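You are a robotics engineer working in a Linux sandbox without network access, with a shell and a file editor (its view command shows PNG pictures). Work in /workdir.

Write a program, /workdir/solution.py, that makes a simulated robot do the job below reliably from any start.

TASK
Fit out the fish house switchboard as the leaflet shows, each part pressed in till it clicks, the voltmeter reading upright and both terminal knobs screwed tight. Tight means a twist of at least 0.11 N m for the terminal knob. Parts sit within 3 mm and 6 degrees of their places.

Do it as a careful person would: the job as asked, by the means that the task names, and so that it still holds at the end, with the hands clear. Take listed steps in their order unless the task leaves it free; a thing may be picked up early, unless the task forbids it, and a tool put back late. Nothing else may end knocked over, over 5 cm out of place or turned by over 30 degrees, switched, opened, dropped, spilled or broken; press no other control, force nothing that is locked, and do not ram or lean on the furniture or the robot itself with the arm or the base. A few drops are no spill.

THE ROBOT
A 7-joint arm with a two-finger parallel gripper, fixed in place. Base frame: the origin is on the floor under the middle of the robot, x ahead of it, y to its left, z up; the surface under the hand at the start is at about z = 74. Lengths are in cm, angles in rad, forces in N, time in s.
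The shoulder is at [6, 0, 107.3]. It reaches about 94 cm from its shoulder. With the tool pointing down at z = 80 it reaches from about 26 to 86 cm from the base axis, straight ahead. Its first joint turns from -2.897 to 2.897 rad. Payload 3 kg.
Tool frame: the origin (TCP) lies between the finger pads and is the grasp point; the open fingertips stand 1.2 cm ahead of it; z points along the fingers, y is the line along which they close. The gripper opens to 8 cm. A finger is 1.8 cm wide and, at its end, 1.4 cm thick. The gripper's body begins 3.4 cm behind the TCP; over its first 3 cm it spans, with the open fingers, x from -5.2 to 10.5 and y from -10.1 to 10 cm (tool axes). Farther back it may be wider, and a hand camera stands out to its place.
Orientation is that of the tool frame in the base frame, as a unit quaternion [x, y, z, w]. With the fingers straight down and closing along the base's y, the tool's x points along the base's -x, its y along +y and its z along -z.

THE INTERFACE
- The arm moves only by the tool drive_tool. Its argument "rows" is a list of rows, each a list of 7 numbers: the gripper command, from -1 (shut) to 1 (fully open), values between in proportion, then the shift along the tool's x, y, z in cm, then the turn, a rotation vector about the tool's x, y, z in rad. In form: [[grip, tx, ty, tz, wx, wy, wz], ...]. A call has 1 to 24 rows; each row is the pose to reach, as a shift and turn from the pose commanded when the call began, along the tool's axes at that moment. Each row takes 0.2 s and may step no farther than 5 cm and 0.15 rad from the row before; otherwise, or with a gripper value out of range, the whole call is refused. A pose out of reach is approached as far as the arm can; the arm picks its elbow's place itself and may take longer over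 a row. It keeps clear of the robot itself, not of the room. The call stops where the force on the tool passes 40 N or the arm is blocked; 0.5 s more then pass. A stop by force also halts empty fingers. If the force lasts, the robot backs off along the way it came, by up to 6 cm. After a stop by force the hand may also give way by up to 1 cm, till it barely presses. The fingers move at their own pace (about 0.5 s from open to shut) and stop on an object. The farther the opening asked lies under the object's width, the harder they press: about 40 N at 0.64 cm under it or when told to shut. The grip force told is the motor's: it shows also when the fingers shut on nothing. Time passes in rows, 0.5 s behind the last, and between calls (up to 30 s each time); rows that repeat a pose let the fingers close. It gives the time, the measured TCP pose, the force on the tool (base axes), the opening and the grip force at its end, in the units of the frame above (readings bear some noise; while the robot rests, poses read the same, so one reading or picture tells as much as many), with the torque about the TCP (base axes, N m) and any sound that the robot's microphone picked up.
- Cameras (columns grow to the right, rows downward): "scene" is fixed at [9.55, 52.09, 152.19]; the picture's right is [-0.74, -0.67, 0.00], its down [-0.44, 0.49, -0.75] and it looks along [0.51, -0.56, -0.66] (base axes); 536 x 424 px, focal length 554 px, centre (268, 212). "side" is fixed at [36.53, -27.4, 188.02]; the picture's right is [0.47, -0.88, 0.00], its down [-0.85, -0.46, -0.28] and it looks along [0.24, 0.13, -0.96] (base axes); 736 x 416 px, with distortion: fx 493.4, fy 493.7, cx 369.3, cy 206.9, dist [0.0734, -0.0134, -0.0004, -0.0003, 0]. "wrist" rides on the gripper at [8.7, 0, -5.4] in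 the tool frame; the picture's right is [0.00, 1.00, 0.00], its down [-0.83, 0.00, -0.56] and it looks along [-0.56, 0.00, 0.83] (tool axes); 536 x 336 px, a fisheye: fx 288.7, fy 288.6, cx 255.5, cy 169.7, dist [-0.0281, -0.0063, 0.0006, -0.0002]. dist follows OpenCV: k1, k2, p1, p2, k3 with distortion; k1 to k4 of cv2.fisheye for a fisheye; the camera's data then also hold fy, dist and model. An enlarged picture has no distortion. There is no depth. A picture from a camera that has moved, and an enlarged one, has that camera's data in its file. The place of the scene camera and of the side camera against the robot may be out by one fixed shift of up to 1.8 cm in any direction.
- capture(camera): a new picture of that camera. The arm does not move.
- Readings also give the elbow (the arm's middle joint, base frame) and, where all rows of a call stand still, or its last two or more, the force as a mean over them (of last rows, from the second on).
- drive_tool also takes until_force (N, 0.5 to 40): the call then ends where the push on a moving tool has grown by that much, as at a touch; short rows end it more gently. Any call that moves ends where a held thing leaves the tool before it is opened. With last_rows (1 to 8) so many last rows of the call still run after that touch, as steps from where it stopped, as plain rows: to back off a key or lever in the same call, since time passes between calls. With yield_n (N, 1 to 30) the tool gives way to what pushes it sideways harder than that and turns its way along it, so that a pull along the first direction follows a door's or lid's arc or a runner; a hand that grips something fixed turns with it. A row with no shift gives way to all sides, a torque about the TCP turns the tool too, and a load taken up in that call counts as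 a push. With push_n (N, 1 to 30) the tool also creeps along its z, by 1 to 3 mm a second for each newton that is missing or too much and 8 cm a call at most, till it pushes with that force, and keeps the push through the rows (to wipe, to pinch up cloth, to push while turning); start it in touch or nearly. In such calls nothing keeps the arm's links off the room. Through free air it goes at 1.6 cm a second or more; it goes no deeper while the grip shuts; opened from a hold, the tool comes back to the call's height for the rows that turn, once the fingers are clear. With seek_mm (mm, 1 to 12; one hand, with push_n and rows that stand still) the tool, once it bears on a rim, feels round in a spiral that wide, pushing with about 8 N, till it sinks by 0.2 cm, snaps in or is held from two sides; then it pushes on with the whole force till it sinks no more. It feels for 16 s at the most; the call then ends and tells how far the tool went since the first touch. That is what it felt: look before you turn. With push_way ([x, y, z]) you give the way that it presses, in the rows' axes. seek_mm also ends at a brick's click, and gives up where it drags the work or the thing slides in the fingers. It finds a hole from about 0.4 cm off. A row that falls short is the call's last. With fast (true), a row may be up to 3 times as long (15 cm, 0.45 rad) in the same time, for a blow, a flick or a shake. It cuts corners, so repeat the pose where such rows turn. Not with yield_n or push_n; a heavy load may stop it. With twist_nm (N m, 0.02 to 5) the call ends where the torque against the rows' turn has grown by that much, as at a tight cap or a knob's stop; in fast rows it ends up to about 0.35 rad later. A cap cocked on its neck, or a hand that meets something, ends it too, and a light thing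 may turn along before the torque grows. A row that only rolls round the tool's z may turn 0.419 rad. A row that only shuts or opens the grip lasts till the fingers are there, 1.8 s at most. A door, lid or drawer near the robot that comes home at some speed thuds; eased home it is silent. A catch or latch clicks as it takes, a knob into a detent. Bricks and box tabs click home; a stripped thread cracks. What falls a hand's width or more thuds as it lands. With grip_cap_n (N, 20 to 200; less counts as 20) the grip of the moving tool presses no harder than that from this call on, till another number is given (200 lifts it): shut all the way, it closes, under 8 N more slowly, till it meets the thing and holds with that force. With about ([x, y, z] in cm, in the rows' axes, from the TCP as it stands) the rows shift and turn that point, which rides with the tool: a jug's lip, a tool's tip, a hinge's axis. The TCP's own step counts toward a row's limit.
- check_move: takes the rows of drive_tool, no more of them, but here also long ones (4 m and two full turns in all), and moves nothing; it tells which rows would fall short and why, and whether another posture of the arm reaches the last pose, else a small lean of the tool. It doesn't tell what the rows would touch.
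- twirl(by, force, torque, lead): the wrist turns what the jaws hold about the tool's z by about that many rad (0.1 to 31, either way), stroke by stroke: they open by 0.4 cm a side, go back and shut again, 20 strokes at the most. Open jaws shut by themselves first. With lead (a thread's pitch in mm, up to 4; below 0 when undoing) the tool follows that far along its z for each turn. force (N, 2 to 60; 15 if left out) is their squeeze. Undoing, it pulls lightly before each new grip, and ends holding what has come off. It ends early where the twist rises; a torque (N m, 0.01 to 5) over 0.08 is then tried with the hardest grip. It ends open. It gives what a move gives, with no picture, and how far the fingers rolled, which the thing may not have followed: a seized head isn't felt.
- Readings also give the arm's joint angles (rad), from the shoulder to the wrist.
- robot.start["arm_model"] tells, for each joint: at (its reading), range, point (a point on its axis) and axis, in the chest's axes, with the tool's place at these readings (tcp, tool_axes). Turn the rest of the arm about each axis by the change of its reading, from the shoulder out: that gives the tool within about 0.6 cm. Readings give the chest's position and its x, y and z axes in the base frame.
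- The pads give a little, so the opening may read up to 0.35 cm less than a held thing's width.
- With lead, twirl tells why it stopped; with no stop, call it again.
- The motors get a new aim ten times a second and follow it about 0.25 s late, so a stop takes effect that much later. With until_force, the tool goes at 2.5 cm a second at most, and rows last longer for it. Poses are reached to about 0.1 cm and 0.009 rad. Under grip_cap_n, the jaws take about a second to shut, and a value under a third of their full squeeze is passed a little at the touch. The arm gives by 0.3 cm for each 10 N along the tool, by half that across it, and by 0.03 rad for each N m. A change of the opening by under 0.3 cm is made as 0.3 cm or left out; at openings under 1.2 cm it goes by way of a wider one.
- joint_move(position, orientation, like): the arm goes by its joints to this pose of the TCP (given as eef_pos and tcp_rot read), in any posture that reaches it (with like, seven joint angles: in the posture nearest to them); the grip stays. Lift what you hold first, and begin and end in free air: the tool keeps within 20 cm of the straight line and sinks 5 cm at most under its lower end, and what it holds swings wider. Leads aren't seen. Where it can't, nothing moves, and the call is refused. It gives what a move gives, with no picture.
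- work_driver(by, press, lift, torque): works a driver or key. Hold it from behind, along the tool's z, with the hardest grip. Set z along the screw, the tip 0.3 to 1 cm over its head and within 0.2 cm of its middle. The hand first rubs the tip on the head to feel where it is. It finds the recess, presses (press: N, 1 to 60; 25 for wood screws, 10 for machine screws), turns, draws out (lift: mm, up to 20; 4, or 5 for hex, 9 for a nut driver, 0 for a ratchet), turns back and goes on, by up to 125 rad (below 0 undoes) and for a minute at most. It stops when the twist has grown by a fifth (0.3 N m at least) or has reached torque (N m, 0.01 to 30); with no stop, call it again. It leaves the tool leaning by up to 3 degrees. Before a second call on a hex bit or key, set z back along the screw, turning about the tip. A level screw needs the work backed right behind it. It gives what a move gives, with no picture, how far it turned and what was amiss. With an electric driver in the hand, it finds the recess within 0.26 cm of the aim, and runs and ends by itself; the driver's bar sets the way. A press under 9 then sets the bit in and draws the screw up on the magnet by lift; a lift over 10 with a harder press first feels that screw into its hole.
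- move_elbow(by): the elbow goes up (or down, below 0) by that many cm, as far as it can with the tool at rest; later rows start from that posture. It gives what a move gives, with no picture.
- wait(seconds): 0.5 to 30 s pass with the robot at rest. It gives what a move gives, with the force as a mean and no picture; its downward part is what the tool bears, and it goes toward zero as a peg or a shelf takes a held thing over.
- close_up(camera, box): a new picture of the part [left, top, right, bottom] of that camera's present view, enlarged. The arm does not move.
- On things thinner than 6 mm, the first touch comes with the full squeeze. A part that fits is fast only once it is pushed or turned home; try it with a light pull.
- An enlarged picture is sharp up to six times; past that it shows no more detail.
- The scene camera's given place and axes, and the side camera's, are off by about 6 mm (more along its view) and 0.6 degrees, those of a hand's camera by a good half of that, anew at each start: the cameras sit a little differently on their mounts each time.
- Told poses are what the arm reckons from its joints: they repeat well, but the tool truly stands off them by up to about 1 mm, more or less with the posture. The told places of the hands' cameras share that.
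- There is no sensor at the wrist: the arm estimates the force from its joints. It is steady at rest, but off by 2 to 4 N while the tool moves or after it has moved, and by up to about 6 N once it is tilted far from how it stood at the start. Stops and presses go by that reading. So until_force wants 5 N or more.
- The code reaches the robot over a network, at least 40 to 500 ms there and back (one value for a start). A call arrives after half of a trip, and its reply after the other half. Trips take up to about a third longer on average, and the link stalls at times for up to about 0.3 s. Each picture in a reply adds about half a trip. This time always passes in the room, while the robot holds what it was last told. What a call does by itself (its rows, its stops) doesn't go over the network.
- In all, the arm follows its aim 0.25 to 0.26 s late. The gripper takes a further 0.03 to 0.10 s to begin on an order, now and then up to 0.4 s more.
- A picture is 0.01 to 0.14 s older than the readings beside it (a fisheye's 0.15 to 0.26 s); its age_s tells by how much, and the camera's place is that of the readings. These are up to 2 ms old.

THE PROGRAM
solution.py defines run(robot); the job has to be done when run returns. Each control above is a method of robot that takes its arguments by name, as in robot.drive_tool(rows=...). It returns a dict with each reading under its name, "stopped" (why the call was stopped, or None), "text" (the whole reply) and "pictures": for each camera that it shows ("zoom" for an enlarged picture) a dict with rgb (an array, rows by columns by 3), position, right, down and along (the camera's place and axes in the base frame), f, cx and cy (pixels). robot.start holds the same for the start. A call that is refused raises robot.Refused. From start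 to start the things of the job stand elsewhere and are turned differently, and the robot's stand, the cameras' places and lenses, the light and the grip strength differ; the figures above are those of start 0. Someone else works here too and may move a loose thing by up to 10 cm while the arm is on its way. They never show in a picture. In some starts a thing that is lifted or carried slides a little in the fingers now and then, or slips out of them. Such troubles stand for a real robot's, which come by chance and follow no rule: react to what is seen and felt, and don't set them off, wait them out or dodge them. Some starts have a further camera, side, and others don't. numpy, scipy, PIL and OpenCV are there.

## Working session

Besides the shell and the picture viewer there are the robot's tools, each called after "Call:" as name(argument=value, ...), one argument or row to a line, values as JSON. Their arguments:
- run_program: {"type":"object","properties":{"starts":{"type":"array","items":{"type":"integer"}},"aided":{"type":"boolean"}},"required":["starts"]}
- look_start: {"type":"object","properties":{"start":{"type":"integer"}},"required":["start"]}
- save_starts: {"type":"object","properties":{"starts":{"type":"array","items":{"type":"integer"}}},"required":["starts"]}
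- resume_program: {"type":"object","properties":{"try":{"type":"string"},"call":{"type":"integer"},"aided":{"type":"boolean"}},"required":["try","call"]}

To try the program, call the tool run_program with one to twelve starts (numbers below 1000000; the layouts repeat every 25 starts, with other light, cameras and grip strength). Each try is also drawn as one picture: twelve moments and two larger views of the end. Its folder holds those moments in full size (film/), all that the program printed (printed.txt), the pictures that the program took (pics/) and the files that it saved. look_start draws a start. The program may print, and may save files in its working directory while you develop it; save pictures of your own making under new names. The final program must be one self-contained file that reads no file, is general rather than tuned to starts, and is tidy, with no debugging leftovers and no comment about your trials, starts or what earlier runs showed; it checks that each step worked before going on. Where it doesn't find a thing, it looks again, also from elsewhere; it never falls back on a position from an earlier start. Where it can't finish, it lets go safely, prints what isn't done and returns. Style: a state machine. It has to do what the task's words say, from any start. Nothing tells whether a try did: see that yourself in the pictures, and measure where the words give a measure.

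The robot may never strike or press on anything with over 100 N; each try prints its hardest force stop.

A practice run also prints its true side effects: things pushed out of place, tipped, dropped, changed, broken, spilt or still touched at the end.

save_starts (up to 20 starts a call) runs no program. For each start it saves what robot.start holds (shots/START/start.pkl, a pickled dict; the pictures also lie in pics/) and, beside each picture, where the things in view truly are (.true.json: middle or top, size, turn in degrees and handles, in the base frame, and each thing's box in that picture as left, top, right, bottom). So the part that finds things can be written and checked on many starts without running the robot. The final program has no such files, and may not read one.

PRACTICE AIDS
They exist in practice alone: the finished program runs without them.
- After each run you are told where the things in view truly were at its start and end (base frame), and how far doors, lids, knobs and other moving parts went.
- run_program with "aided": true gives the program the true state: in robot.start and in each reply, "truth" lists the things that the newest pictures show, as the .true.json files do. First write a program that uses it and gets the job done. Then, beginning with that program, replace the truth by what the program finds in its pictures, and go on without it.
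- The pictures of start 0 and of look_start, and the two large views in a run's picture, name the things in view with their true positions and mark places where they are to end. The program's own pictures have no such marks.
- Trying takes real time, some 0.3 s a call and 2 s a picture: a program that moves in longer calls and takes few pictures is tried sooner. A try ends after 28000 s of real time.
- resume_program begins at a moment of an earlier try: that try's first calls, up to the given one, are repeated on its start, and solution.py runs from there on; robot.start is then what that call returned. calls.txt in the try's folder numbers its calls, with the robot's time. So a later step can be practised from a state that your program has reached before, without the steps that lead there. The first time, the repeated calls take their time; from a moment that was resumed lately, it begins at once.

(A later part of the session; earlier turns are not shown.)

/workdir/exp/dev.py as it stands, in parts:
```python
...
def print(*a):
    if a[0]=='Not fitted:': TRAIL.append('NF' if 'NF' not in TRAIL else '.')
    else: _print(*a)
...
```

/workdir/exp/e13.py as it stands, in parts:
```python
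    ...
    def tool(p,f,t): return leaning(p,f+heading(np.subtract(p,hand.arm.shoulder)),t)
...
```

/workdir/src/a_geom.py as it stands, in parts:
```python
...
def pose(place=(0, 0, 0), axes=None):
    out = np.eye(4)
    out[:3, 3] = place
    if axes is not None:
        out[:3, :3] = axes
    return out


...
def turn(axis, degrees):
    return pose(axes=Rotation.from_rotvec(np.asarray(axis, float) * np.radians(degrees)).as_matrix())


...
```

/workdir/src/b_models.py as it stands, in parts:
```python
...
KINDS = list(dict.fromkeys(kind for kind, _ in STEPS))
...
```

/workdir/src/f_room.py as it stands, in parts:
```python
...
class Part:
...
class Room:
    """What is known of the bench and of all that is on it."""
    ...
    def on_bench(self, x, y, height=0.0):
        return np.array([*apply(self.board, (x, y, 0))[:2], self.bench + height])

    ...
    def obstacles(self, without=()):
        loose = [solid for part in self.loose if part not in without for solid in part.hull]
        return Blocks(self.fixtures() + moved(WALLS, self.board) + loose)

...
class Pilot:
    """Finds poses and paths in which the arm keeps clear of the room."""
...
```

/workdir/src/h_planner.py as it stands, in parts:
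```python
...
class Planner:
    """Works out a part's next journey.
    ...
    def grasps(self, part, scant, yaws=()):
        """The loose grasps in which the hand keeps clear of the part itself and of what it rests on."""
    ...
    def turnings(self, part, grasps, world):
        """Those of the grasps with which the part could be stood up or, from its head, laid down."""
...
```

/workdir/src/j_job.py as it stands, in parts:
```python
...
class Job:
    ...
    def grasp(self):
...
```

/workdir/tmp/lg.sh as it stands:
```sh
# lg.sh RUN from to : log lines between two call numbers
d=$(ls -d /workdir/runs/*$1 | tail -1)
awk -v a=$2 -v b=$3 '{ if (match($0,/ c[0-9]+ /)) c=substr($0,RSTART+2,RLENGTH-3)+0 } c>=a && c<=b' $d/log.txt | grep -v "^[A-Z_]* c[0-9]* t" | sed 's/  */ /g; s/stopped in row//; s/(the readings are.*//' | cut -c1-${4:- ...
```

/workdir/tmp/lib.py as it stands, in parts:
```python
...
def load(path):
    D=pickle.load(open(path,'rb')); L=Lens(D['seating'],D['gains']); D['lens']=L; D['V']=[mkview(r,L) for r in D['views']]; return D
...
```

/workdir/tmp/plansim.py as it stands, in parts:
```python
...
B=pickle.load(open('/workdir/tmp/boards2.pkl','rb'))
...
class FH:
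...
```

```bash
cd /workdir && sh tmp/lg.sh 035_start26 484 560 190
```

```text
 c485 look v70 [70.22 1.3 81.34] 3.342022727080283
 in hand [-0.07 -0.03 0.09] [ 0.01 0.15 -0.28] 1.00
 board fit [ 0.05 -0.05 -0.01] -0.01 0.85 len 25 [64.07 8.05 78.16]
 c486 t762 rows 7 at [70.27 1.2 81.27] err [-0.03 -0.01 0.17] 0.3 F [-6.6 0.3 2. ] w 1.89 
 probe -> True [-0.03 -0.01 0.57]
 c487 t764 rows 1 at [70.27 1.2 81.27] err [-0.03 -0.01 0.15] 0.3 F [-6.7 0.4 2.4] w 1.89 
 c488 twirl [70.24 1.23 81.01] (20.944, False) {'ft_torque': [0.08, -0.38, 0.1], 'fingers rolled': 20.944, 'strokes': 7}
 c489 twirl [70.21 1.21 80.72] (16.493, True) {'ft_torque': [0.03, -0.15, 0.06], 'fingers rolled': 16.493, 'strokes': 8}
 c490 twirl [70.22 1.23 80.72] (0.017, True) {'ft_torque': [-0.07, -0.29, 0.08], 'fingers rolled': 0.017, 'strokes': 2}
 c491 t912 rows 5 at [70.22 1.17 80.74] err [ 0. -0.06 0.02] 0.6 F [-1.9 1.7 -1.4] w 3.1 
 c492 t913 rows 1 at [70.22 1.2 80.73] err [ 0. -0.03 0.01] 0.5 F [-1.7 1.7 -1.4] w 1.89 
 c493 t914 rows 15 at [70.22 1.21 80.73] err [ 0. -0.02 0.01] 29.1 F [-2.4 -0.1 -2. ] w 1.89 STOP  4: the torque grew by the amount asked; the commanded pose is now the measured one
 c494 t916 rows 1 at [70.22 1.21 80.72] err [ 0. 0. -0.01] 0.6 F [-1.7 -0.5 -1.8] w 3.29 
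 c495 t917 rows 1 at [70.16 1.2 83.96] err [-0.06 -0.01 -0.06] 0.6 F [-2.1 0.1 -1.8] w 3.29 
 >> 8 black knob [ 83.63 -22.84 74.86] sl0 y-3 -> bench [ 75.03 -19.89 73.97] tilt -6 width 2.0
 c496 t920 swing at [ 83.58 -22.9 80.46] err [-0.03 -0.04 0. ] q [-0.3 1.3 0. 0.7 0.1 1.1 -1.1] dq 0.04 w 3.29 
 c498 look v71 [ 83.63 -22.84 74.86] 2.842022727080283
 look_again black knob [ 83.63 -22.84 74.86] sl0 y-3 -> black knob [ 83.73 -22.99 74.85] sl0 y-4 0.90
 c499 t923 rows 1 at [ 83.68 -22.95 80.47] err [-0.03 0.06 0.01] 0.2 F [-1.7 1.6 -2.9] w 3.29 
 c500 t927 rows 6u at [ 83.62 -22.93 75.44] err [-0.09 0.08 -0. ] 0.2 F [-1.4 0.8 -0.6] w 3.29 
 c501 t928 rows 1 at [ 83.63 -22.95 75.48] err [-0.08 0.06 0.04] 0.2 F [-1.3 0.2 -0.4] w 1.89 
 c502 t929 rows 2 at [ 83.72 -23.01 81.33] err [ 0.01 0. -0.04] 0.1 F [-3.4 0.6 0. ] w 1.89 
 c503 t932 swing at [ 74.99 -19.95 81.32] err [-0. -0.02 -0.04] q [-0.3 0.8 0. 1.5 0.1 0.7 -1.1] dq 0.00 w 1.89 
 c504 t935 rows 6u at [ 74.95 -19.91 75.78] err [-0.04 0.02 -0.02] 0.3 F [-2.5 -0.6 -2. ] w 1.89 
 c505 t936 rows 3 at [ 75. -19.94 75.49] err [ 0.01 -0.01 0.24] 0.3 F [-2.6 0.3 2.5] w 1.89 
 c506 t937 rows 1 at [ 75. -19.94 75.49] err [0. 0. 0.] 0.3 F [-1.8 0. -0.9] w 1.89 
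 c507 t939 rows 1 at [ 75. -19.94 75.48] err [ 0. 0. -0.01] 0.3 F [-1.7 0.1 -0.9] w 3.29 
 c508 t940 rows 1 at [ 74.88 -19.9 78.68] err [-0.12 0.04 -0.1 ] 0.3 F [-2. 0.3 -1.8] w 3.29 
 >> 8 black knob [ 75.03 -19.89 74.86] sl0 y-3 -> board [70.23 -3.7 78.93] tilt -0 width 2.0
 c509 t941 rows 1 at [ 74.97 -19.98 80.76] err [-0.03 -0.04 -0.02] 0.3 F [-0.2 1.4 -2.1] w 3.29 
 c510 t942 swing at [ 75.08 -19.86 80.76] err [ 0.05 0.03 -0.02] q [-0.3 0.9 0. 1.5 -0. 0.8 -1. ] dq 0.01 w 3.29 
 c511 t944 rows 1 at [ 75.07 -19.88 80.39] err [0.04 0.01 0.02] 0.3 F [-2.1 -1.2 -0.8] w 3.29 
 c513 look v72 [ 75.03 -19.89 74.86] 2.842022727080283
 look_again black knob [ 75.03 -19.89 74.86] sl0 y-3 -> black knob [ 75.05 -19.88 74.85] sl0 y-4 0.89
 c514 t946 rows 1 at [ 75.05 -19.88 80.37] err [0. 0. 0.] 0.1 F [-2.1 -0.7 -1.8] w 3.29 
 c515 t949 rows 5u at [ 75.03 -19.89 75.69] err [-0.02 -0.01 0.03] 0.1 F [-1.8 0.5 -1.2] w 3.29 
 c516 t950 rows 1 at [ 75.02 -19.88 75.7 ] err [-0.03 0. 0.04] 0.1 F [-1.6 0.8 -1.3] w 1.89 
 c517 t952 rows 2 at [ 74.94 -19.83 81.55] err [-0.11 0.05 -0.03] 0.1 F [-0.8 -0.4 -2. ] w 1.89 
 c518 t953 rows 1 at [ 74.98 -19.86 83.53] err [-0.07 0.02 -0.05] 0.1 F [-0.3 1. -2.2] w 1.89 
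 c519 t954 swing at [ 73.34 -10.23 83.73] err [ 3.13 -6.52 0.15] q [-0.2 0.7 0. 1.7 -0. 0.8 -0.9] dq 0.17 w 0.0 the held thing left the tool; the commanded pose is now the measured one
 c520 t956 rows 1 at [ 73.25 -10.98 83.66] err [-0.09 -0.75 -0.07] 0.6 F [-2.2 1. -2.2] w 7.96 
 c521 t958 swing at [76.86 -5.79 95.64] err [-0.02 0.02 0.05] q [ 0. 0.8 -0. 1.1 -0.3 1.5 -0.8] dq 0.01 w 7.96 
 c523 look v73
 c524 look v74 [ 74.21 -26.04 74.97] 3
 recognise at [ 74.21 -26.04 74.97] -> black knob [ 74.19 -26.12 74.97] sl90 y-166
 >> 8 black knob [ 74.19 -26.12 74.97] sl90 y-166 -> bench [ 71.9 -27.67 74.97] tilt 0 width 2.0
 c525 t964 rows 1 at [76.85 -5.82 95.6 ] err [-0.03 -0.01 0.01] 0.1 F [ 0.7 0.1 -1.1] w 3.27 
 c526 t965 swing at [ 74.24 -26.07 80.4 ] err [0.01 0.03 0.03] q [-0.4 0.9 -0. 1.4 0. 0.8 -0.6] dq 0.01 w 3.27 
 c528 look v75 [ 74.19 -26.12 74.97] 2.842022727080283
 look_again black knob [ 74.19 -26.12 74.97] sl90 y-166 -> black knob [ 74.23 -26.2 74.96] sl90 y-163 0.76
 c529 t968 rows 1 at [ 74.26 -26.16 80.36] err [-0.01 0.03 -0.01] 0.1 F [-2.4 0.3 -1.6] w 3.27 
 c530 t971 rows 6u at [ 74.25 -26.15 75.39] err [-0.02 0.04 0.03] 0.2 F [-1.3 0.2 -0.7] w 3.27 
 c531 t973 rows 1 at [ 74.25 -26.16 75.36] err [-0.02 0.03 0. ] 0.2 F [-1.5 0.5 -1.1] w 1.86 
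 c532 t974 rows 2 at [ 74.27 -26.15 81.24] err [-0. 0.04 -0.01] 0.1 F [-1. 0.4 -2.2] w 1.86 
 c533 t975 swing at [ 71.08 -27.84 81.21] err [ 0.01 0.05 -0.03] q [-0.4 0.8 -0. 1.5 0. 0.8 -0.7] dq 0.01 w 1.86 
 c534 t978 rows 6u at [ 71.05 -27.84 75.72] err [-0.02 0.05 0.05] 0.3 F [-2.4 -0.1 -1. ] w 1.86 
 c535 t980 rows 3 at [ 71.08 -27.85 75.37] err [0.01 0.04 0.25] 0.3 F [-4.9 1.7 4.3] w 1.86 
 c536 t981 rows 1 at [ 71.08 -27.85 75.37] err [0. 0. 0.] 0.3 F [-3.1 0.9 0.8] w 1.86 
 c537 t982 rows 1 at [ 71.08 -27.85 75.37] err [0. 0. 0.] 0.3 F [-2.3 0.8 -1.8] w 3.27 
 c538 t983 rows 1 at [ 71.08 -27.88 78.69] err [ 0. -0.03 0.03] 0.2 F [-2.3 0.6 -2.2] w 3.27 
 >> 8 black knob [ 71.04 -27.89 74.97] sl90 y-166 -> bench [ 67.9 -19.67 74.97] tilt 0 width 2.0
 c539 t985 rows 1 at [ 71.05 -27.84 80.64] err [-0.03 0.01 -0.02] 0.2 F [-0.7 1.6 -1. ] w 3.27 
 c540 t986 swing at [ 71.06 -27.84 80.64] err [-0.02 0.04 -0.02] q [-0.4 0.8 -0. 1.5 0. 0.8 -0.7] dq 0.01 w 3.27 
 c541 t987 rows 1 at [ 71.09 -27.84 80.41] err [0.01 0.04 0.04] 0.2 F [-2.8 0.9 -1.9] w 3.27 
 c543 look v76 [ 71.04 -27.89 74.97] 2.842022727080283
 recognise at [ 71.04 -27.89 74.97] -> black knob [ 71.16 -28.42 74.96] sl90 y-166
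 look_again black knob [ 71.04 -27.89 74.97] sl90 y-166 -> black knob [ 71.16 -28.42 74.96] sl90 y-166 0.56
 c544 t991 rows 1 at [ 71.22 -28.32 80.31] err [ 0.02 0.09 -0.06] 0.1 F [-2.9 2.1 -1.1] w 3.27 
 c545 t994 rows 6u at [ 71.22 -28.36 75.38] err [0.02 0.05 0.02] 0.1 F [-0.5 -0.9 -4.5] w 3.27 
 c546 t995 rows 1 at [ 71.21 -28.35 75.38] err [0.01 0.06 0.02] 0.1 F [-0.4 -0.9 -4.3] w 1.86 
 c547 t996 rows 2 at [ 71.16 -28.38 81.26] err [-0.04 0.03 0. ] 0.2 F [-1.7 1.9 -3.5] w 1.86 
 c548 t998 swing at [ 67.1 -19.84 81.25] err [ 0. 0.04 -0.01] q [-0.3 0.6 0. 1.8 0. 0.7 -0.6] dq 0.00 w 1.86 
 c549 t1001 rows 6u at [ 67.09 -19.84 75.74] err [-0.01 0.04 0.05] 0.2 F [-2.2 2.2 -1.2] w 1.86 
 c550 t1003 rows 3 at [ 67.09 -19.83 75.32] err [-0.01 0.05 0.18] 0.2 F [-4.8 2.5 3.7] w 1.86 
 c551 t1004 rows 1 at [ 67.09 -19.83 75.32] err [0. 0. 0.] 0.2 F [-2.4 1.8 -0.5] w 1.86 
 c552 t1005 rows 1 at [ 67.09 -19.83 75.32] err [0. 0. 0.] 0.2 F [-2.4 1.7 -0.7] w 3.27 
 c553 t1006 rows 1 at [ 67. -19.8 78.54] err [-0.09 0.03 -0.07] 0.2 F [-1.9 -1. -1.9] w 3.27 
 >> 8 black knob [ 67.03 -19.9 74.97] sl90 y-166 -> bench [ 63.9 -27.68 74.97] tilt 0 width 2.0
 c554 t1008 rows 1 at [ 66.99 -19.76 80.53] err [-0.1 0.07 -0.08] 0.2 F [-2.5 -0.1 -3.4] w 3.27 
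 c555 t1009 swing at [ 67.06 -19.82 80.59] err [-0.02 0.06 -0.02] q [-0.3 0.7 0. 1.8 0. 0.6 -0.6] dq 0.00 w 3.27 
 c556 t1010 rows 1 at [ 67.12 -19.93 80.39] err [ 0.04 -0.05 0.02] 0.3 F [-0.3 -0.3 -1.8] w 3.27 
 c558 look v77 [ 67.03 -19.9 74.97] 2.842022727080283
 look_again black knob [ 67.03 -19.9 74.97] sl90 y-166 -> black knob [ 67.04 -19.72 74.96] sl90 y-166 0.90
 c559 t1013 rows 1 at [ 67.1 -19.66 80.4 ] err [0.02 0.04 0.03] 0.1 F [-2.6 -0.6 -1.9] w 3.27 
 c560 t1016 rows 6u at [ 67.05 -19.7 75.32] err [-0.03 0. -0.04] 0.1 F [-2.1 0.1 -2. ] w 3.27 
```

```bash
cd /workdir/tmp && cat > dbg2.py <<'E'
from plansim import *
# every kind in every rest on an empty bench: which turnings exist?
s=1; h=FH(pickle.load(open(f'/workdir/shots/{s}/start.pkl','rb'))); b=B[s]; room=Room(b,b@pose((-2,22,-4.2)),b@pose((27,-9,-2.4)))
P=Planner(Pilot(h,room))
for k in KINDS:
    for i,r in enumerate(k.rests[1:]):
        part=Part(k,pose(room.on_bench(-30,-10))@turn(Z,40)@r); world=room.obstacles()
        out=[]
        for scant in (False,True):
            gr=P.grasps(part,scant); on=P.turnings(part,gr,world)
            out.append((len(gr),len(on),sorted(set((round(np.degrees(np.arcsin(t.grasp.tool[2,0]))),t.grasp.width and round(t.grasp.width,1) or 0) for t in on))))
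            if on: break
        print(k.name,'slant %.0f'%part.slant,out,flush=True)
E
OMP_NUM_THREADS=1 python dbg2.py
```

```text
red fuse slant 89 [(24, 1, [(50, 1.9)])]
red fuse slant 90 [(24, 0, []), (266, 4, [(-24, 0.5), (50, 0.5)])]
red fuse slant 180 [(48, 0, []), (548, 0, [])]
yellow fuse slant 89 [(24, 1, [(50, 1.9)])]
yellow fuse slant 90 [(24, 0, []), (266, 4, [(-24, 0.5), (50, 0.5)])]
yellow fuse slant 180 [(48, 0, []), (548, 0, [])]
blue fuse slant 89 [(24, 1, [(50, 1.9)])]
blue fuse slant 90 [(24, 0, []), (266, 4, [(-24, 0.5), (50, 0.5)])]
blue fuse slant 180 [(48, 0, []), (548, 0, [])]
fuse cover slant 90 [(0, 0, []), (0, 0, [])]
fuse cover slant 90 [(1, 0, []), (111, 0, [])]
red knob slant 90 [(24, 0, []), (178, 0, [])]
red knob slant 180 [(288, 0, []), (3144, 0, [])]
black knob slant 90 [(24, 0, []), (178, 0, [])]
black knob slant 180 [(288, 0, []), (3144, 0, [])]
voltmeter slant 81 [(24, 4, [(-24, 3.6), (44, 3.6), (47, 3.6), (50, 3.6)])]
voltmeter slant 180 [(288, 0, []), (3320, 0, [])]
USB charger slant 81 [(24, 4, [(-24, 3.6), (44, 3.6), (47, 3.6), (50, 3.6)])]
USB charger slant 180 [(288, 0, []), (3320, 0, [])]
power outlet slant 81 [(24, 4, [(-24, 3.6), (44, 3.6), (47, 3.6), (50, 3.6)])]
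power outlet slant 180 [(288, 0, []), (3320, 0, [])]
lamp slant 81 [(24, 4, [(-24, 3.6), (44, 3.6), (47, 3.6), (50, 3.6)])]
relay slant 90 [(48, 2, [(-24, 2.8), (50, 2.8)])]
relay slant 90 [(48, 2, [(-24, 2.8), (50, 2.8)])]
relay slant 180 [(96, 0, []), (1148, 0, [])]
green rocker slant 83 [(24, 3, [(-24, 3.5), (47, 3.5), (50, 3.5)])]
green rocker slant 83 [(24, 3, [(-24, 2.4), (47, 2.4), (50, 2.4)])]
green rocker slant 180 [(48, 0, []), (560, 0, [])]
blue rocker slant 83 [(24, 3, [(-24, 3.5), (47, 3.5), (50, 3.5)])]
blue rocker slant 83 [(24, 3, [(-24, 2.4), (47, 2.4), (50, 2.4)])]
blue rocker slant 180 [(48, 0, []), (560, 0, [])]
red rocker slant 83 [(24, 3, [(-24, 3.5), (47, 3.5), (50, 3.5)])]
red rocker slant 83 [(24, 3, [(-24, 2.4), (47, 2.4), (50, 2.4)])]
red rocker slant 180 [(48, 0, []), (560, 0, [])]
```

```bash
cd /workdir && sh tmp/lg.sh 035_start48 418 440 190; sh tmp/lg.sh 035_start48 462 478 190; grep ">>" runs/035_start48/log.txt | sed -n 10,32p | cut -c1-130
```

```text
 c418 t572 rows 7 at [ 48.39 -41.24 81.39] err [ 0.09 -0.08 0.43] 0.4 F [-0.5 1. 9.8] w 0.4 M [ 0.01 -0.07 0.16] 
 c419 t573 rows 1 at [ 48.39 -41.24 81.35] err [ 0.09 -0.09 0.61] 0.4 F [-1.5 0.2 12.9] w 0.4 M [ 0.01 -0.07 0.16] 
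 c420 t575 rows 7 at [ 48.31 -41.36 81.39] err [-0.11 0.07 0.43] 0.2 F [-5. 3.3 10.1] w 0.4 M [ 0.13 -0.06 0.23] 
 c421 t576 rows 1 at [ 48.31 -41.35 81.35] err [-0.03 0.03 0.61] 0.2 F [-3.2 3. 13.3] w 0.4 M [ 0.12 -0.05 0.24] 
 c422 t578 rows 7 at [ 48.46 -41.17 81.38] err [ 0.04 -0.06 0.42] 0.4 F [0. 1. 8.9] w 0.4 M [-0.04 -0.02 0.18] 
 c423 t579 rows 1 at [ 48.46 -41.16 81.34] err [ 0.04 -0.06 0.61] 0.4 F [-1. 0.7 12.5] w 0.4 M [-0.07 0.05 0.2 ] 
 c424 t581 rows 7 at [ 48.6 -41.34 81.5 ] err [ 0.02 -0.07 0.54] 0.4 F [-1.4 2.7 11. ] w 0.4 M [-0.09 -0.07 0.11] 
 c425 t583 rows 7 at [ 48.28 -41.34 81.39] err [ 0.02 -0.07 0.43] 0.4 F [-0.9 -0.5 9.8] w 0.4 M [ 0.01 -0.13 0.21] 
 c426 t584 rows 1 at [ 48.28 -41.35 81.36] err [ 0.04 -0.07 0.62] 0.4 F [-1.8 2.3 13.7] w 0.4 M [ 0.09 -0.11 0.21] 
 c427 t586 rows 7 at [ 48.22 -41.58 81.5 ] err [ 0.03 -0.08 0.54] 0.3 F [-2. 2.3 11.5] w 0.4 M [0.01 0.02 0.17] 
 c428 t588 rows 7 at [ 48.7 -41.1 81.49] err [ 0.06 -0.05 0.53] 0.4 F [-2.4 1.8 11.3] w 0.4 M [ 0.24 -0.22 0.19] 
 c429 t590 rows 7 at [ 48.73 -41.56 81.49] err [ 0.09 -0.06 0.53] 0.3 F [-1. 3.1 12.5] w 0.4 M [ 0.07 -0.13 0.17] 
 c430 t592 rows 7 at [ 48.23 -41.13 81.52] err [ 0.04 -0.08 0.56] 0.3 F [-1.9 1.3 11.8] w 0.4 M [ 0.18 -0.16 0.18] 
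 c431 t594 rows 7 at [ 48.48 -41.67 81.5 ] err [ 0.06 -0.08 0.54] 0.4 F [-1.1 2.5 10.9] w 0.4 M [ 0.1 -0.28 0.18] 
 c432 t596 rows 7 at [ 48.47 -41.1 81.38] err [ 0.05 -0.15 0.42] 0.4 F [-0.9 -1.9 9.5] w 0.4 M [ 0.13 -0.36 0.17] 
 c433 t597 rows 1 at [ 48.49 -41.14 81.37] err [ 0.09 -0.15 0.64] 0.5 F [-1.6 -0.5 13.1] w 0.4 M [ 0.11 -0.33 0.16] 
 c434 t599 rows 7 at [ 48.8 -41.33 81.48] err [ 0.06 -0.06 0.52] 0.4 F [-1.5 0.7 10.9] w 0.4 M [ 0.09 -0.35 0.14] 
 c435 t601 rows 7 at [ 48.27 -41.36 81.34] err [ 0.17 -0.08 0.38] 0.2 F [-0.5 -0.2 8.5] w 0.4 M [ 0.14 -0.22 0.17] 
 c436 t602 rows 1 at [ 48.27 -41.36 81.33] err [ 0.18 -0.08 0.64] 0.3 F [-0.5 1.3 14.7] w 0.4 M [ 0.15 -0.24 0.16] 
 probe -> False [ 0.16 -0.04 0.52]
 c437 t603 rows 1 at [ 48.07 -41.3 83.13] err [-0.02 -0.02 -0.06] 0.1 F [ 0.1 -0.4 -0.1] w 0.4 
 c438 t604 rows 1 at [ 48.04 -41.26 85.65] err [-0.05 0.02 -0.04] 0.1 F [-0.6 -0.5 -0.4] w 0.4 
 c439 t605 swing at [ 40.4 -55.91 83.73] err [-0.04 -0.11 -0.04] q [-1. 0.6 0. 1.8 -0. 0.7 -1.8] dq 0.00 w 0.4 
 c440 t606 rows 1 at [ 40.47 -55.86 81.81] err [ 0.03 -0.06 0.04] 0.2 F [0. 0.2 1.2] w 0.4 
 c462 t636 rows 7 at [ 48.46 -41.17 81.41] err [-0.06 -0.02 0.49] 0.2 F [-3.7 3.2 12.6] w 0.4 M [-0.02 -0.28 0.31] 
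 c463 t638 rows 7 at [ 48.59 -41.41 81.54] err [ 0.07 -0.03 0.62] 0.2 F [-1.7 2.3 12.8] w 0.4 M [-0.02 -0.12 0.19] 
 c464 t640 rows 7 at [ 48.41 -41.23 81.4 ] err [ 0.12 -0.08 0.48] 0.2 F [-0.3 1.3 11. ] w 0.4 M [-0.03 -0.15 0.27] 
 c465 t642 rows 7 at [ 48.31 -41.36 81.37] err [-0.1 0.07 0.45] 0.1 F [-5. 5.2 12.8] w 0.4 M [ 0.09 -0.08 0.21] 
 c466 t644 rows 7 at [ 48.48 -41.18 81.37] err [ 0.07 -0.07 0.45] 0.3 F [-1.7 0.2 10.9] w 0.4 M [-0.06 -0.18 0.34] 
 c467 t646 rows 7 at [ 48.55 -41.24 81.46] err [-0.02 0.03 0.54] 0.2 F [-4.7 3.6 11.7] w 0.4 M [ 0.03 -0.08 0.25] 
 c468 t648 rows 7 at [ 48.29 -41.33 81.41] err [ 0.04 -0.06 0.49] 0.3 F [-0.6 -0.4 10.3] w 0.4 M [-0.07 -0.12 0.24] 
 c469 t650 rows 7 at [ 48.28 -41.38 81.4 ] err [0.1 0.11 0.48] 0.2 F [-0.3 3.5 11.5] w 0.4 M [ 0.17 -0.08 0.18] 
 c470 t652 rows 7 at [ 48.68 -41.09 81.51] err [ 0.05 -0.05 0.59] 0.3 F [-2.5 2.3 13.7] w 0.4 M [ 0.16 -0.22 0.21] 
 c471 t655 rows 7 at [ 48.67 -41.54 81.53] err [ 0.04 -0.05 0.61] 0.3 F [-1.8 0.8 12.5] w 0.4 M [ 0.01 -0.01 0.12] 
 c472 t657 rows 7 at [ 48.21 -41.07 81.53] err [ 0.03 -0.03 0.61] 0.2 F [-2.2 2. 13.2] w 0.4 M [ 0.12 -0.28 0.14] 
 c473 t659 rows 7 at [ 48.46 -41.67 81.5 ] err [ 0.05 -0.08 0.58] 0.2 F [-3.7 1.9 12.8] w 0.4 M [-0.04 -0.03 0.16] 
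 c474 t661 rows 7 at [ 48.48 -41.14 81.36] err [ 0.07 -0.19 0.44] 0.4 F [-0.3 -2.9 8.9] w 0.4 M [-0.15 -0.19 0.1 ] 
 c475 t663 rows 7 at [ 48.82 -41.3 81.51] err [ 0.09 -0.03 0.59] 0.3 F [-2.4 2.4 12.3] w 0.4 M [-0.08 -0.2 0.1 ] 
 c476 t665 rows 7 at [ 48.26 -41.37 81.36] err [ 0.17 -0.1 0.44] 0.4 F [ 1. -1.7 9.8] w 0.4 M [-0.11 -0.19 0.16] 
 probe -> False [ 0.18 -0.03 0.59]
 c477 t666 rows 1 at [ 48.05 -41.27 83.32] err [-0.04 -0. -0.1 ] 0.1 F [ 0.3 0.1 -1. ] w 0.4 
 c478 t667 rows 1 at [ 48.05 -41.23 85.85] err [-0.04 0.04 -0.07] 0.1 F [ 0.5 0.1 -0.6] w 0.4 
  >> 2 blue fuse [ 31.39 -50.89  76.01] sl0 y-135 -> board [ 50.31 -43.05  79.53] tilt -0 width 0.48
  >> 3 red fuse [ 58.42 -58.42  74.18] sl89 y-18 -> bench [ 11.98 -49.95  74.17] tilt 0 width 1.88
  >> 3 red fuse [ 12.18 -50.16  74.18] sl89 y-48 -> rack [ 34.36 -47.92  75.72] tilt 50 width 1.88
  >> 3 red fuse [ 20.67 -52.97  74.18] sl89 y-48 -> bench [  9.17 -58.44  74.17] tilt 0 width 1.88
  >> 3 red fuse [  9.37 -58.65  74.18] sl89 y-48 -> rack [ 28.51 -54.03  75.7 ] tilt 50 width 1.88
  >> 3 red fuse [ 28.51 -54.03  75.99] sl0 y-135 -> board [ 48.55 -44.83  79.53] tilt -0 width 0.48
  >> 4 yellow fuse [ 45.7  -53.75  74.18] sl89 y69 -> bench [  9.13 -53.18  74.17] tilt 0 width 1.88
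  >> 4 yellow fuse [  9.35 -53.    74.18] sl89 y39 -> rack [ 31.47 -51.05  75.7 ] tilt 50 width 1.88
  >> 4 yellow fuse [ 31.47 -51.05  75.99] sl0 y-135 -> board [ 48.47 -41.22  79.53] tilt -0 width 0.48
  >> 4 yellow fuse [ 40.47 -55.76  74.89] sl1 y-135 -> board [ 48.47 -41.22  79.53] tilt 1 width 0.48
  >> 4 yellow fuse [ 51.72 -21.8   74.89] sl1 y-104 -> board [ 48.47 -41.22  79.53] tilt 1 width 0.48
  >> 4 yellow fuse [ 29.14 -44.47  74.9 ] sl2 y-134 -> board [ 48.47 -41.22  79.53] tilt 2 width 0.48
  >> 4 yellow fuse [ 57.37 -16.13  74.9 ] sl2 y-104 -> board [ 48.47 -41.22  79.53] tilt 2 width 0.48
  >> 4 yellow fuse [ 57.33 -16.14  74.18] sl89 y-18 -> bench [59.89 -2.05 74.17] tilt 0 width 1.88
  >> 4 yellow fuse [60.17 -1.99 74.18] sl89 y12 -> rack [ 34.44 -48.08  75.7 ] tilt 50 width 1.88
  >> 4 yellow fuse [ 34.44 -48.08  75.99] sl0 y-135 -> board [ 48.47 -41.22  79.53] tilt -0 width 0.48
  >> 5 blue fuse [ 39.15 -77.98  74.18] sl89 y111 -> bench [  9.2  -64.54  74.17] tilt 18 width 1.88
  >> 5 blue fuse [  9.38 -64.31  74.18] sl89 y51 -> rack [ 28.51 -54.03  75.7 ] tilt 50 width 1.88
  >> 5 blue fuse [ 28.51 -54.03  75.99] sl0 y-135 -> board [ 46.7  -42.99  79.53] tilt -0 width 0.48
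  >> 6 fuse cover [ 50.71 -65.57  75.12] sl0 y5 -> board [ 49.43 -43.94  78.73] tilt -0 width 5.66
  >> 7 red knob [ 24.56 -69.41  74.83] sl0 y-11 -> board [ 57.71 -48.66  78.93] tilt 0 width 2.0
  >> 8 black knob [ 23.79 -62.24  74.83] sl0 y2 -> board [ 54.18 -52.2   78.93] tilt -0 width 2.0
  >> 9 voltmeter [87.42 -7.99 75.74] sl0 y-46 -> bench [ 68.67 -10.46  76.54] tilt -12 width 3.6
```

```bash
cd /workdir && grep -B4 "held thing left" runs/035_start*/log.txt runs/034_start*/log.txt | cut -c6-175 | sed 's/log.txt//; s/  */ /g'
```

```text
035_start26/- c516 t950 rows 1 at [ 75.02 -19.88 75.7 ] err [-0.03 0. 0.04] 0.1 F [-1.6 0.8 -1.3] w 1.89 
035_start26/-CARRY c516 t950 cpu48
035_start26/- c517 t952 rows 2 at [ 74.94 -19.83 81.55] err [-0.11 0.05 -0.03] 0.1 F [-0.8 -0.4 -2. ] w 1.89 
035_start26/- c518 t953 rows 1 at [ 74.98 -19.86 83.53] err [-0.07 0.02 -0.05] 0.1 F [-0.3 1. -2.2] w 1.89 
035_start26/: c519 t954 swing at [ 73.34 -10.23 83.73] err [ 3.13 -6.52 0.15] q [-0.2 0.7 0. 1.7 -0. 0.8 -0.9] dq 0.17 w 0.0 the held thing left the too

035_start36/- c246 t372 swing at [73.77 22.1 83.16] err [-0.02 0.12 0.02] q [ 0.3 0.8 0. 1.5 0. 0.8 -0.1] dq 0.00 w 2.26 
035_start36/- c247 t374 swing at [50.95 30.03 83.19] err [-0.08 0.01 0.05] q [ 0.6 0.4 -0. 2.3 0. 0.5 -0.1] dq 0.01 w 2.26 
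035_start36/- c248 t376 rows 1 at [51.04 30.02 81.15] err [0.01 0. 0.01] 0.3 F [-0.9 -0.3 -0.3] w 2.26 
035_start36/-SET_DOWN c248 t376 cpu45
035_start36/: c249 t378 rows 6u at [51.02 30.02 76.78] err [-0.01 0. 1.24] 0.3 F [-1. 0.4 -1.1] w 0.0 STOP stopped in row 5: the held thing left the tool;

035_start44/- c559 t993 rows 1 at [47.99 48.03 77.95] err [ 0. -0.02 0.07] 0.2 F [ 0.2 -1.7 0.7] w 3.44 
035_start44/-CARRY c559 t993 cpu47
035_start44/- c560 t994 rows 2 at [47.94 47.98 83.79] err [-0.05 -0.07 -0.03] 0.2 F [ 0.2 0.1 -0.1] w 3.44 
035_start44/- c561 t995 rows 1 at [47.99 48.02 85.82] err [ 0. -0.03 0. ] 0.2 F [ 0.3 -0.5 -1.3] w 3.44 
035_start44/: c562 t996 swing at [58.48 42.83 85.89] err [-16.22 14.81 0.07] q [ 0.7 0.7 0. 1.7 -0. 0.8 -1. ] dq 0.35 w 0.0 the held thing left the too

035_start44/- c823 t1320 rows 1 at [47.95 36. 80.31] err [ 0.02 -0.01 -0.02] 0.3 F [ 0. 0.2 -0.3] w 4.81 
035_start44/- c824 t1323 rows 5u at [47.93 36.03 75.35] err [-0. 0.02 0.02] 0.3 F [-0.5 -0.7 -0.6] w 4.81 
035_start44/- c825 t1324 rows 1 at [47.92 36.03 75.36] err [-0.01 0.02 0.03] 0.3 F [-0.6 -0.6 -0.6] w 3.4 
035_start44/-CARRY c825 t1324 cpu61
035_start44/: c826 t1326 rows 2 at [47.9 36.02 81.21] err [-0.03 0.01 -0.02] 0.3 F [ 0.5 -0.5 0.6] w 2.41 STOP stopped in row 2: the held thing left the tool

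035_start45/- c843 t1314 rows 1 at [59.33 66.76 80.67] err [-0.03 0.01 -0.07] 0.3 F [ 0.6 2.1 -0.5] w 4.79 
035_start45/- c844 t1316 rows 5u at [59.35 66.75 75.81] err [-0.01 0. 0.05] 0.2 F [-0.3 0.8 0.4] w 4.79 
035_start45/- c845 t1318 rows 1 at [59.33 66.74 75.77] err [-0.03 -0.01 0.01] 0.2 F [-0.2 0.9 0.3] w 3.5 
035_start45/-CARRY c845 t1318 cpu59
035_start45/: c846 t1319 rows 2 at [59.34 66.75 81.9 ] err [-0.02 0. -0.01] 0.2 F [0.2 0.5 0.1] w 0.0 STOP stopped in row 2: the held thing left the tool; th

035_start45/- c999 t1504 rows 6u at [36.13 51.05 75.48] err [-0.02 -0.03 0.01] 0.3 F [2.2 1.3 0.5] w 4.79 
035_start45/- c1000 t1505 rows 1 at [36.13 51.05 75.47] err [-0.02 -0.03 -0. ] 0.3 F [2.2 1.2 0.6] w 3.4 
035_start45/-CARRY c1000 t1505 cpu65
035_start45/- c1001 t1506 rows 2 at [36.15 51.09 81.35] err [-0. 0.01 0. ] 0.3 F [ 1. 0.4 -0.1] w 3.4 
035_start45/: c1002 t1507 swing at [35.99 56.7 81.29] err [-0.08 -2.33 -0.05] q [ 1. 0.6 0. 1.8 -0. 0.7 -2. ] dq 0.09 w 0.0 the held thing left the tool

035_start48/- c969 t1618 rows 5u at [76.2 -8.2 75.52] err [-0.03 -0.03 0.04] 0.2 F [-0.1 -0.9 1.1] w 4.12 
035_start48/- c970 t1619 rows 1 at [76.18 -8.2 75.5 ] err [-0.05 -0.03 0.02] 0.1 F [-0.2 -0.5 0.8] w 2.79 
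035_start48/-CARRY c970 t1619 cpu57
035_start48/- c971 t1620 rows 2 at [76.16 -8.2 81.33] err [-0.07 -0.03 -0.05] 0.2 F [-0.8 -0.8 0. ] w 2.79 
035_start48/: c972 t1622 swing at [ 70.23 -11.46 81.4 ] err [1.22 0.37 0.02] q [-0.2 0.7 0. 1.8 -0. 0.7 -2. ] dq 0.04 w 0.0 the held thing left the tool;

035_start48/- c982 t1634 rows 1 at [ 78.43 -11.32 80.34] err [ 0.03 0.05 -0. ] 0.0 F [-0.4 -1.9 -0.1] w 4.07 
035_start48/- c983 t1636 rows 5u at [ 78.36 -11.38 75.49] err [-0.04 -0.01 0. ] 0.0 F [ 0.1 -0.7 1.1] w 4.07 
035_start48/- c984 t1638 rows 1 at [ 78.36 -11.38 75.49] err [-0.04 -0.01 0. ] 0.0 F [-0.1 -0.6 1.3] w 2.79 
035_start48/-CARRY c984 t1638 cpu59
035_start48/: c985 t1639 rows 2 at [ 78.41 -11.35 81.37] err [0.01 0.02 0.01] 0.0 F [-0.6 -0.5 -0.4] w 0.0 STOP stopped in row 2: the held thing left the tool;

035_start48/- c1065 t1740 rows 1 at [ 59.82 -14.16 80.61] err [-0.05 -0. 0.01] 0.4 F [-0.7 0. -0.7] w 4.8 
035_start48/- c1066 t1742 rows 6u at [ 59.89 -14.15 75.63] err [0.02 0.01 0.05] 0.4 F [ 0.1 -0.6 0.6] w 4.8 
035_start48/- c1067 t1744 rows 1 at [ 59.87 -14.15 75.57] err [ 0. 0.01 -0.01] 0.4 F [ 0. -0.4 0.2] w 3.5 
035_start48/-CARRY c1067 t1744 cpu62
035_start48/: c1068 t1745 rows 2 at [ 59.83 -14.18 81.72] err [-0.04 -0.02 -0.02] 0.2 F [-0.5 0.7 -0.4] w 0.0 STOP stopped in row 2: the held thing left the t

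035_start48/- c1092 t1774 rows 1 at [ 54.59 -18.8 80.56] err [-0.04 0.05 -0.04] 0.4 F [ 0.7 0.2 -0.9] w 3.71 
035_start48/- c1093 t1777 rows 5u at [ 54.63 -18.88 75.58] err [ 0. -0.03 -0.05] 0.2 F [-0.1 -1.2 0.5] w 3.71 
035_start48/- c1094 t1778 rows 1 at [ 54.63 -18.87 75.58] err [ 0. -0.02 -0.05] 0.2 F [-0.1 -1.3 0.7] w 2.41 
035_start48/-CARRY c1094 t1778 cpu64
035_start48/: c1095 t1779 rows 2 at [ 54.67 -18.83 81.46] err [0.04 0.02 0.03] 0.2 F [-0.1 -1.5 -0.7] w 0.0 STOP stopped in row 2: the held thing left the tool

034_start11/-CARRY c218 t281 cpu47
034_start11/- c219 t282 rows 2 at [ 54.93 -42.66 81.08] err [-0.05 0.03 0. ] 0.1 F [ 0. 0.5 -0.2] w 1.78 
034_start11/- c220 t283 swing at [ 54.97 -42.53 81.09] err [0.01 0.02 0.01] q [-0.7 0.7 -0. 1.8 0. 0.7 0.9] dq 0.04 w 1.78 
034_start11/-SET_DOWN c220 t283 cpu48
034_start11/: c221 t286 rows 6u at [ 54.98 -42.68 75.68] err [ 0.02 -0.13 0.27] 0.2 F [-0.1 0. 3.7] w 0.0 STOP stopped in row 6: the held thing left the to
```

```bash
cd /workdir && sh tmp/lg.sh 035_start48 386 419 190; sh tmp/lg.sh 035_start48 440 461 190 | grep -v rows;  sh tmp/lg.sh 035_start48 478 640 190 | grep -E "look|in hand|board fit|probe"
```

```text
 c386 t529 rows 1 at [ 10.1 -52.49 75.41] err [-0.03 -0.04 -0.05] 0.3 F [0.1 0.2 1. ] w 1.79 
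 c387 t530 rows 2 at [ 10.14 -52.42 81.35] err [0.01 0.03 0.08] 0.3 F [ 0.4 -1.2 0.1] w 1.79 
 c388 t531 rows 1 at [ 10.11 -52.41 83.59] err [-0.02 0.04 -0.01] 0.3 F [-0.4 -1.2 0.2] w 1.79 
 c389 t536 swing at [ 32.31 -51.9 83.58] err [ 0. -0.02 -0.02] q [-1.1 0.8 0. 1.4 -0.2 1.6 -3.3] dq 0.01 w 1.79 
 c390 t537 rows 1 at [ 32.32 -51.86 79.63] err [0.01 0.02 0.03] 0.2 F [-0.5 0.5 2.1] w 1.79 
 c392 look v60 [ 31.47 -51.05 75.7 ] 7
 in hand [-0.05 0. 0. ] [-0.01 -0.12 0.01] 0.98
 rack fit [0. 0.03 0. ] -0.07 0.77 len 53 [ 32.75 -52.29 75.7 ]
 c393 t540 rows 7 at [ 32.34 -51.89 77.26] err [ 0.03 -0.01 0.16] 0.2 F [-0.4 1.9 9. ] w 1.79 M [-0.2 -0.37 0.14] 
 probe -> True [-0.02 0.03 0.31]
 c394 t541 rows 1 at [ 32.34 -51.9 77.27] err [ 0. -0.01 0.01] 0.2 F [-0.2 0.9 4.7] w 1.79 
 c395 t542 rows 1 at [ 32.34 -51.89 77.27] err [0. 0. 0.01] 0.2 F [-0.2 0.8 4. ] w 3.19 
 c396 t543 rows 1 at [ 32.31 -51.84 79.96] err [-0.03 0.05 -0.03] 0.2 F [-1.3 0.2 0.5] w 3.19 
 >> 4 yellow fuse [ 31.47 -51.05 75.99] sl0 y-135 -> board [ 48.47 -41.22 79.53] tilt -0 width 0.48
 c397 t545 rows 1 at [ 32.3 -51.84 81.97] err [-0.04 0.05 -0.02] 0.2 F [-0.3 -0.2 1. ] w 1.79 
 c398 t547 swing at [ 31.48 -51.1 82.02] err [ 0.01 -0.05 0.03] q [-1.1 0.5 -0. 2.1 0. 0.5 -1.9] dq 0.01 w 1.79 
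 c399 t548 rows 1 at [ 31.49 -51.1 80.32] err [ 0.02 -0.05 -0.02] 0.2 F [-0.2 -0.2 1.7] w 1.79 
 c401 look v61 [ 31.47 -51.05 75.99] 2.8596323032349593
 look_again yellow fuse [ 31.47 -51.05 75.99] sl0 y-135 -> yellow fuse [ 31.48 -51.08 75.99] sl0 y-135 1.00
 c402 t550 rows 1 at [ 31.49 -51.07 80.33] err [ 0.01 0.02 -0.02] 0.4 F [-0.3 -0.4 1.7] w 1.79 
 c403 t552 rows 4u at [ 31.47 -51.13 77.05] err [-0.01 -0.04 -0.05] 0.4 F [-0.6 -0.2 1.6] w 1.79 
 c404 t554 rows 1 at [ 31.47 -51.12 77.07] err [-0.01 -0.03 -0.03] 0.3 F [-0.9 0.3 1.4] w 0.4 
 c405 t554 rows 2 at [ 31.5 -51.04 81.87] err [0.02 0.05 0.03] 0.2 F [ 1.2 -1. -1.1] w 0.4 
 c406 t555 rows 1 at [ 31.46 -51.01 83.82] err [-0.02 0.08 -0.02] 0.2 F [-0.2 -1.6 -1. ] w 0.4 
 c407 t557 swing at [ 48.52 -41.22 83.8 ] err [ 0.08 0.02 -0.04] q [-0.8 0.5 0. 2.1 -0. 0.6 -1.6] dq 0.01 w 0.4 
 c408 t558 rows 1 at [ 48.44 -41.24 83.5 ] err [-0. 0. -0.05] 0.2 F [-0.1 -1. 1. ] w 0.4 
 c410 look v62 [ 48.47 -41.22 81.35] 3.3596323032349593
 in hand [-0.02 0. -0.07] [0.01 0.39 0.01] 0.96
 board fit [-0.01 -0.01 -0.02] -0.02 0.86 len 32 [ 58.11 -39.48 78.12]
 c411 t561 rows 7 at [ 48.39 -41.27 81.37] err [-0.03 0. 0.41] 0.2 F [-2.4 3.2 12. ] w 0.4 M [0.04 0.04 0.25] 
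 c412 t562 rows 1 at [ 48.39 -41.27 81.35] err [ 0.01 -0.05 0.63] 0.2 F [-3.4 4. 14.5] w 0.4 M [0.04 0.04 0.26] 
 c413 t564 rows 7 at [ 48.29 -41.38 81.4 ] err [-0.01 0.01 0.44] 0.2 F [-2.8 2.8 12.2] w 0.4 M [ 0.11 -0.01 0.27] 
 c414 t565 rows 1 at [ 48.29 -41.38 81.4 ] err [ 0.03 -0.04 0.65] 0.2 F [-3.7 3.7 15.5] w 0.4 M [0.12 0. 0.27] 
 c415 t567 rows 7 at [ 48.49 -41.17 81.38] err [-0.04 -0.01 0.42] 0.2 F [-3.7 1.7 9.4] w 0.4 M [ 0.16 -0.07 0.13] 
 c416 t568 rows 1 at [ 48.49 -41.17 81.37] err [ 0.02 -0.04 0.64] 0.2 F [-5.1 3. 13.4] w 0.4 M [ 0.16 -0.07 0.13] 
 c417 t570 rows 7 at [ 48.59 -41.46 81.53] err [ 0.06 -0.07 0.57] 0.5 F [-1.6 0.4 11.9] w 0.4 M [0. 0.08 0.16] 
 c418 t572 rows 7 at [ 48.39 -41.24 81.39] err [ 0.09 -0.08 0.43] 0.4 F [-0.5 1. 9.8] w 0.4 M [ 0.01 -0.07 0.16] 
 c419 t573 rows 1 at [ 48.39 -41.24 81.35] err [ 0.09 -0.09 0.61] 0.4 F [-1.5 0.2 12.9] w 0.4 M [ 0.01 -0.07 0.16] 
 >> 4 yellow fuse [ 40.47 -55.76 74.89] sl1 y-135 -> board [ 48.47 -41.22 79.53] tilt 1 width 0.48
 c447 t615 swing at [ 40.57 -55.78 80.73] err [ 0.09 -0.02 0.12] q [-1. 0.7 0. 1.8 -0. 0.7 -1.8] dq 0.00 w 1.79 
 c450 look v63 [ 40.47 -55.76 74.89] 2.8596323032349593
 look_again yellow fuse [ 40.47 -55.76 74.89] sl1 y-135 -> yellow fuse [ 40.47 -55.89 74.89] sl1 y-134 0.98
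 c456 t627 swing at [ 48.46 -41.36 85.79] err [-0.01 -0.14 -0.02] q [-0.8 0.4 0. 2.1 0. 0.6 -1.6] dq 0.00 w 0.4 
 c459 look v64 [ 48.47 -41.22 81.35] 3.3596323032349593
 in hand [-0.04 -0.01 -0.04] [ 0.03 0.57 -0.01] 0.88
 board fit [-0.03 -0.03 -0.05] -0.01 0.87 len 32 [ 58.09 -39.5 78.09]
 c490 look v65 [ 51.72 -21.8 74.89] 2.8596323032349593
 look_again yellow fuse [ 51.72 -21.8 74.89] sl1 y-104 -> yellow fuse [ 51.78 -21.83 74.89] sl1 y-104 1.00
 c498 look v66 [ 48.47 -41.22 81.35] 3.3596323032349593
 in hand [-0.01 0.01 -0.03] [-0.01 0.18 0.02] 1.00
 board fit [-0.02 -0.04 -0.04] -0.03 0.88 len 32 [ 58.1 -39.51 78.1 ]
 probe -> False [ 0.17 -0.05 0.6 ]
 c529 look v67 [ 29.14 -44.47 74.9 ] 2.8596323032349593
 look_again yellow fuse [ 29.14 -44.47 74.9 ] sl2 y-134 -> yellow fuse [ 29.15 -44.6 74.9 ] sl2 y-134 0.98
 c538 look v68 [ 48.47 -41.22 81.35] 3.3596323032349593
 in hand [-0.04 0. -0.06] [0. 0.21 0.01] 0.96
 board fit [-0.01 -0.03 -0.04] -0.02 0.87 len 32 [ 58.11 -39.5 78.1 ]
 probe -> False [ 0.21 -0.05 0.62]
 c571 look v69 [ 57.37 -16.13 74.9 ] 2.8596323032349593
 look_again yellow fuse [ 57.37 -16.13 74.9 ] sl2 y-104 -> yellow fuse [ 57.33 -16.14 74.18] sl89 y-18 0.99
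 c575 look v70 [ 57.33 -16.14 74.18] 2.8596323032349593
 look_again yellow fuse [ 57.33 -16.14 74.18] sl89 y-18 -> yellow fuse [ 57.34 -16.09 74.17] sl89 y-17 1.00
 c592 look v71 [60.17 -1.99 74.18] 2.8596323032349593
 look_again yellow fuse [60.17 -1.99 74.18] sl89 y12 -> yellow fuse [60.15 -1.97 74.18] sl89 y12 1.00
 c604 look v72 [ 34.44 -48.08 75.7 ] 7
 in hand [-0.05 -0.02 0.03] [ 0.03 -0.11 -0.03] 0.93
 probe -> True [0. 0.02 0.21]
 c612 look v73 [ 34.44 -48.08 75.99] 2.8596323032349593
 look_again yellow fuse [ 34.44 -48.08 75.99] sl0 y-135 -> yellow fuse [ 34.54 -48.1 75.99] sl0 y-134 1.00
 c621 look v74 [ 48.47 -41.22 81.35] 3.3596323032349593
 in hand [-0.02 0. -0.08] [0. 0.65 0.01] 0.91
 board fit [ 0.01 -0.03 -0.04] -0.03 0.86 len 32 [ 58.13 -39.5 78.1 ]
 probe -> True [-0. -0.06 0.51]
 c639 look v75 [ 39.15 -77.98 74.18] 2.8596323032349593
 look_again blue fuse [ 39.15 -77.98 74.18] sl89 y111 -> blue fuse [ 39.16 -78.09 74.17] sl89 y111 0.89
```

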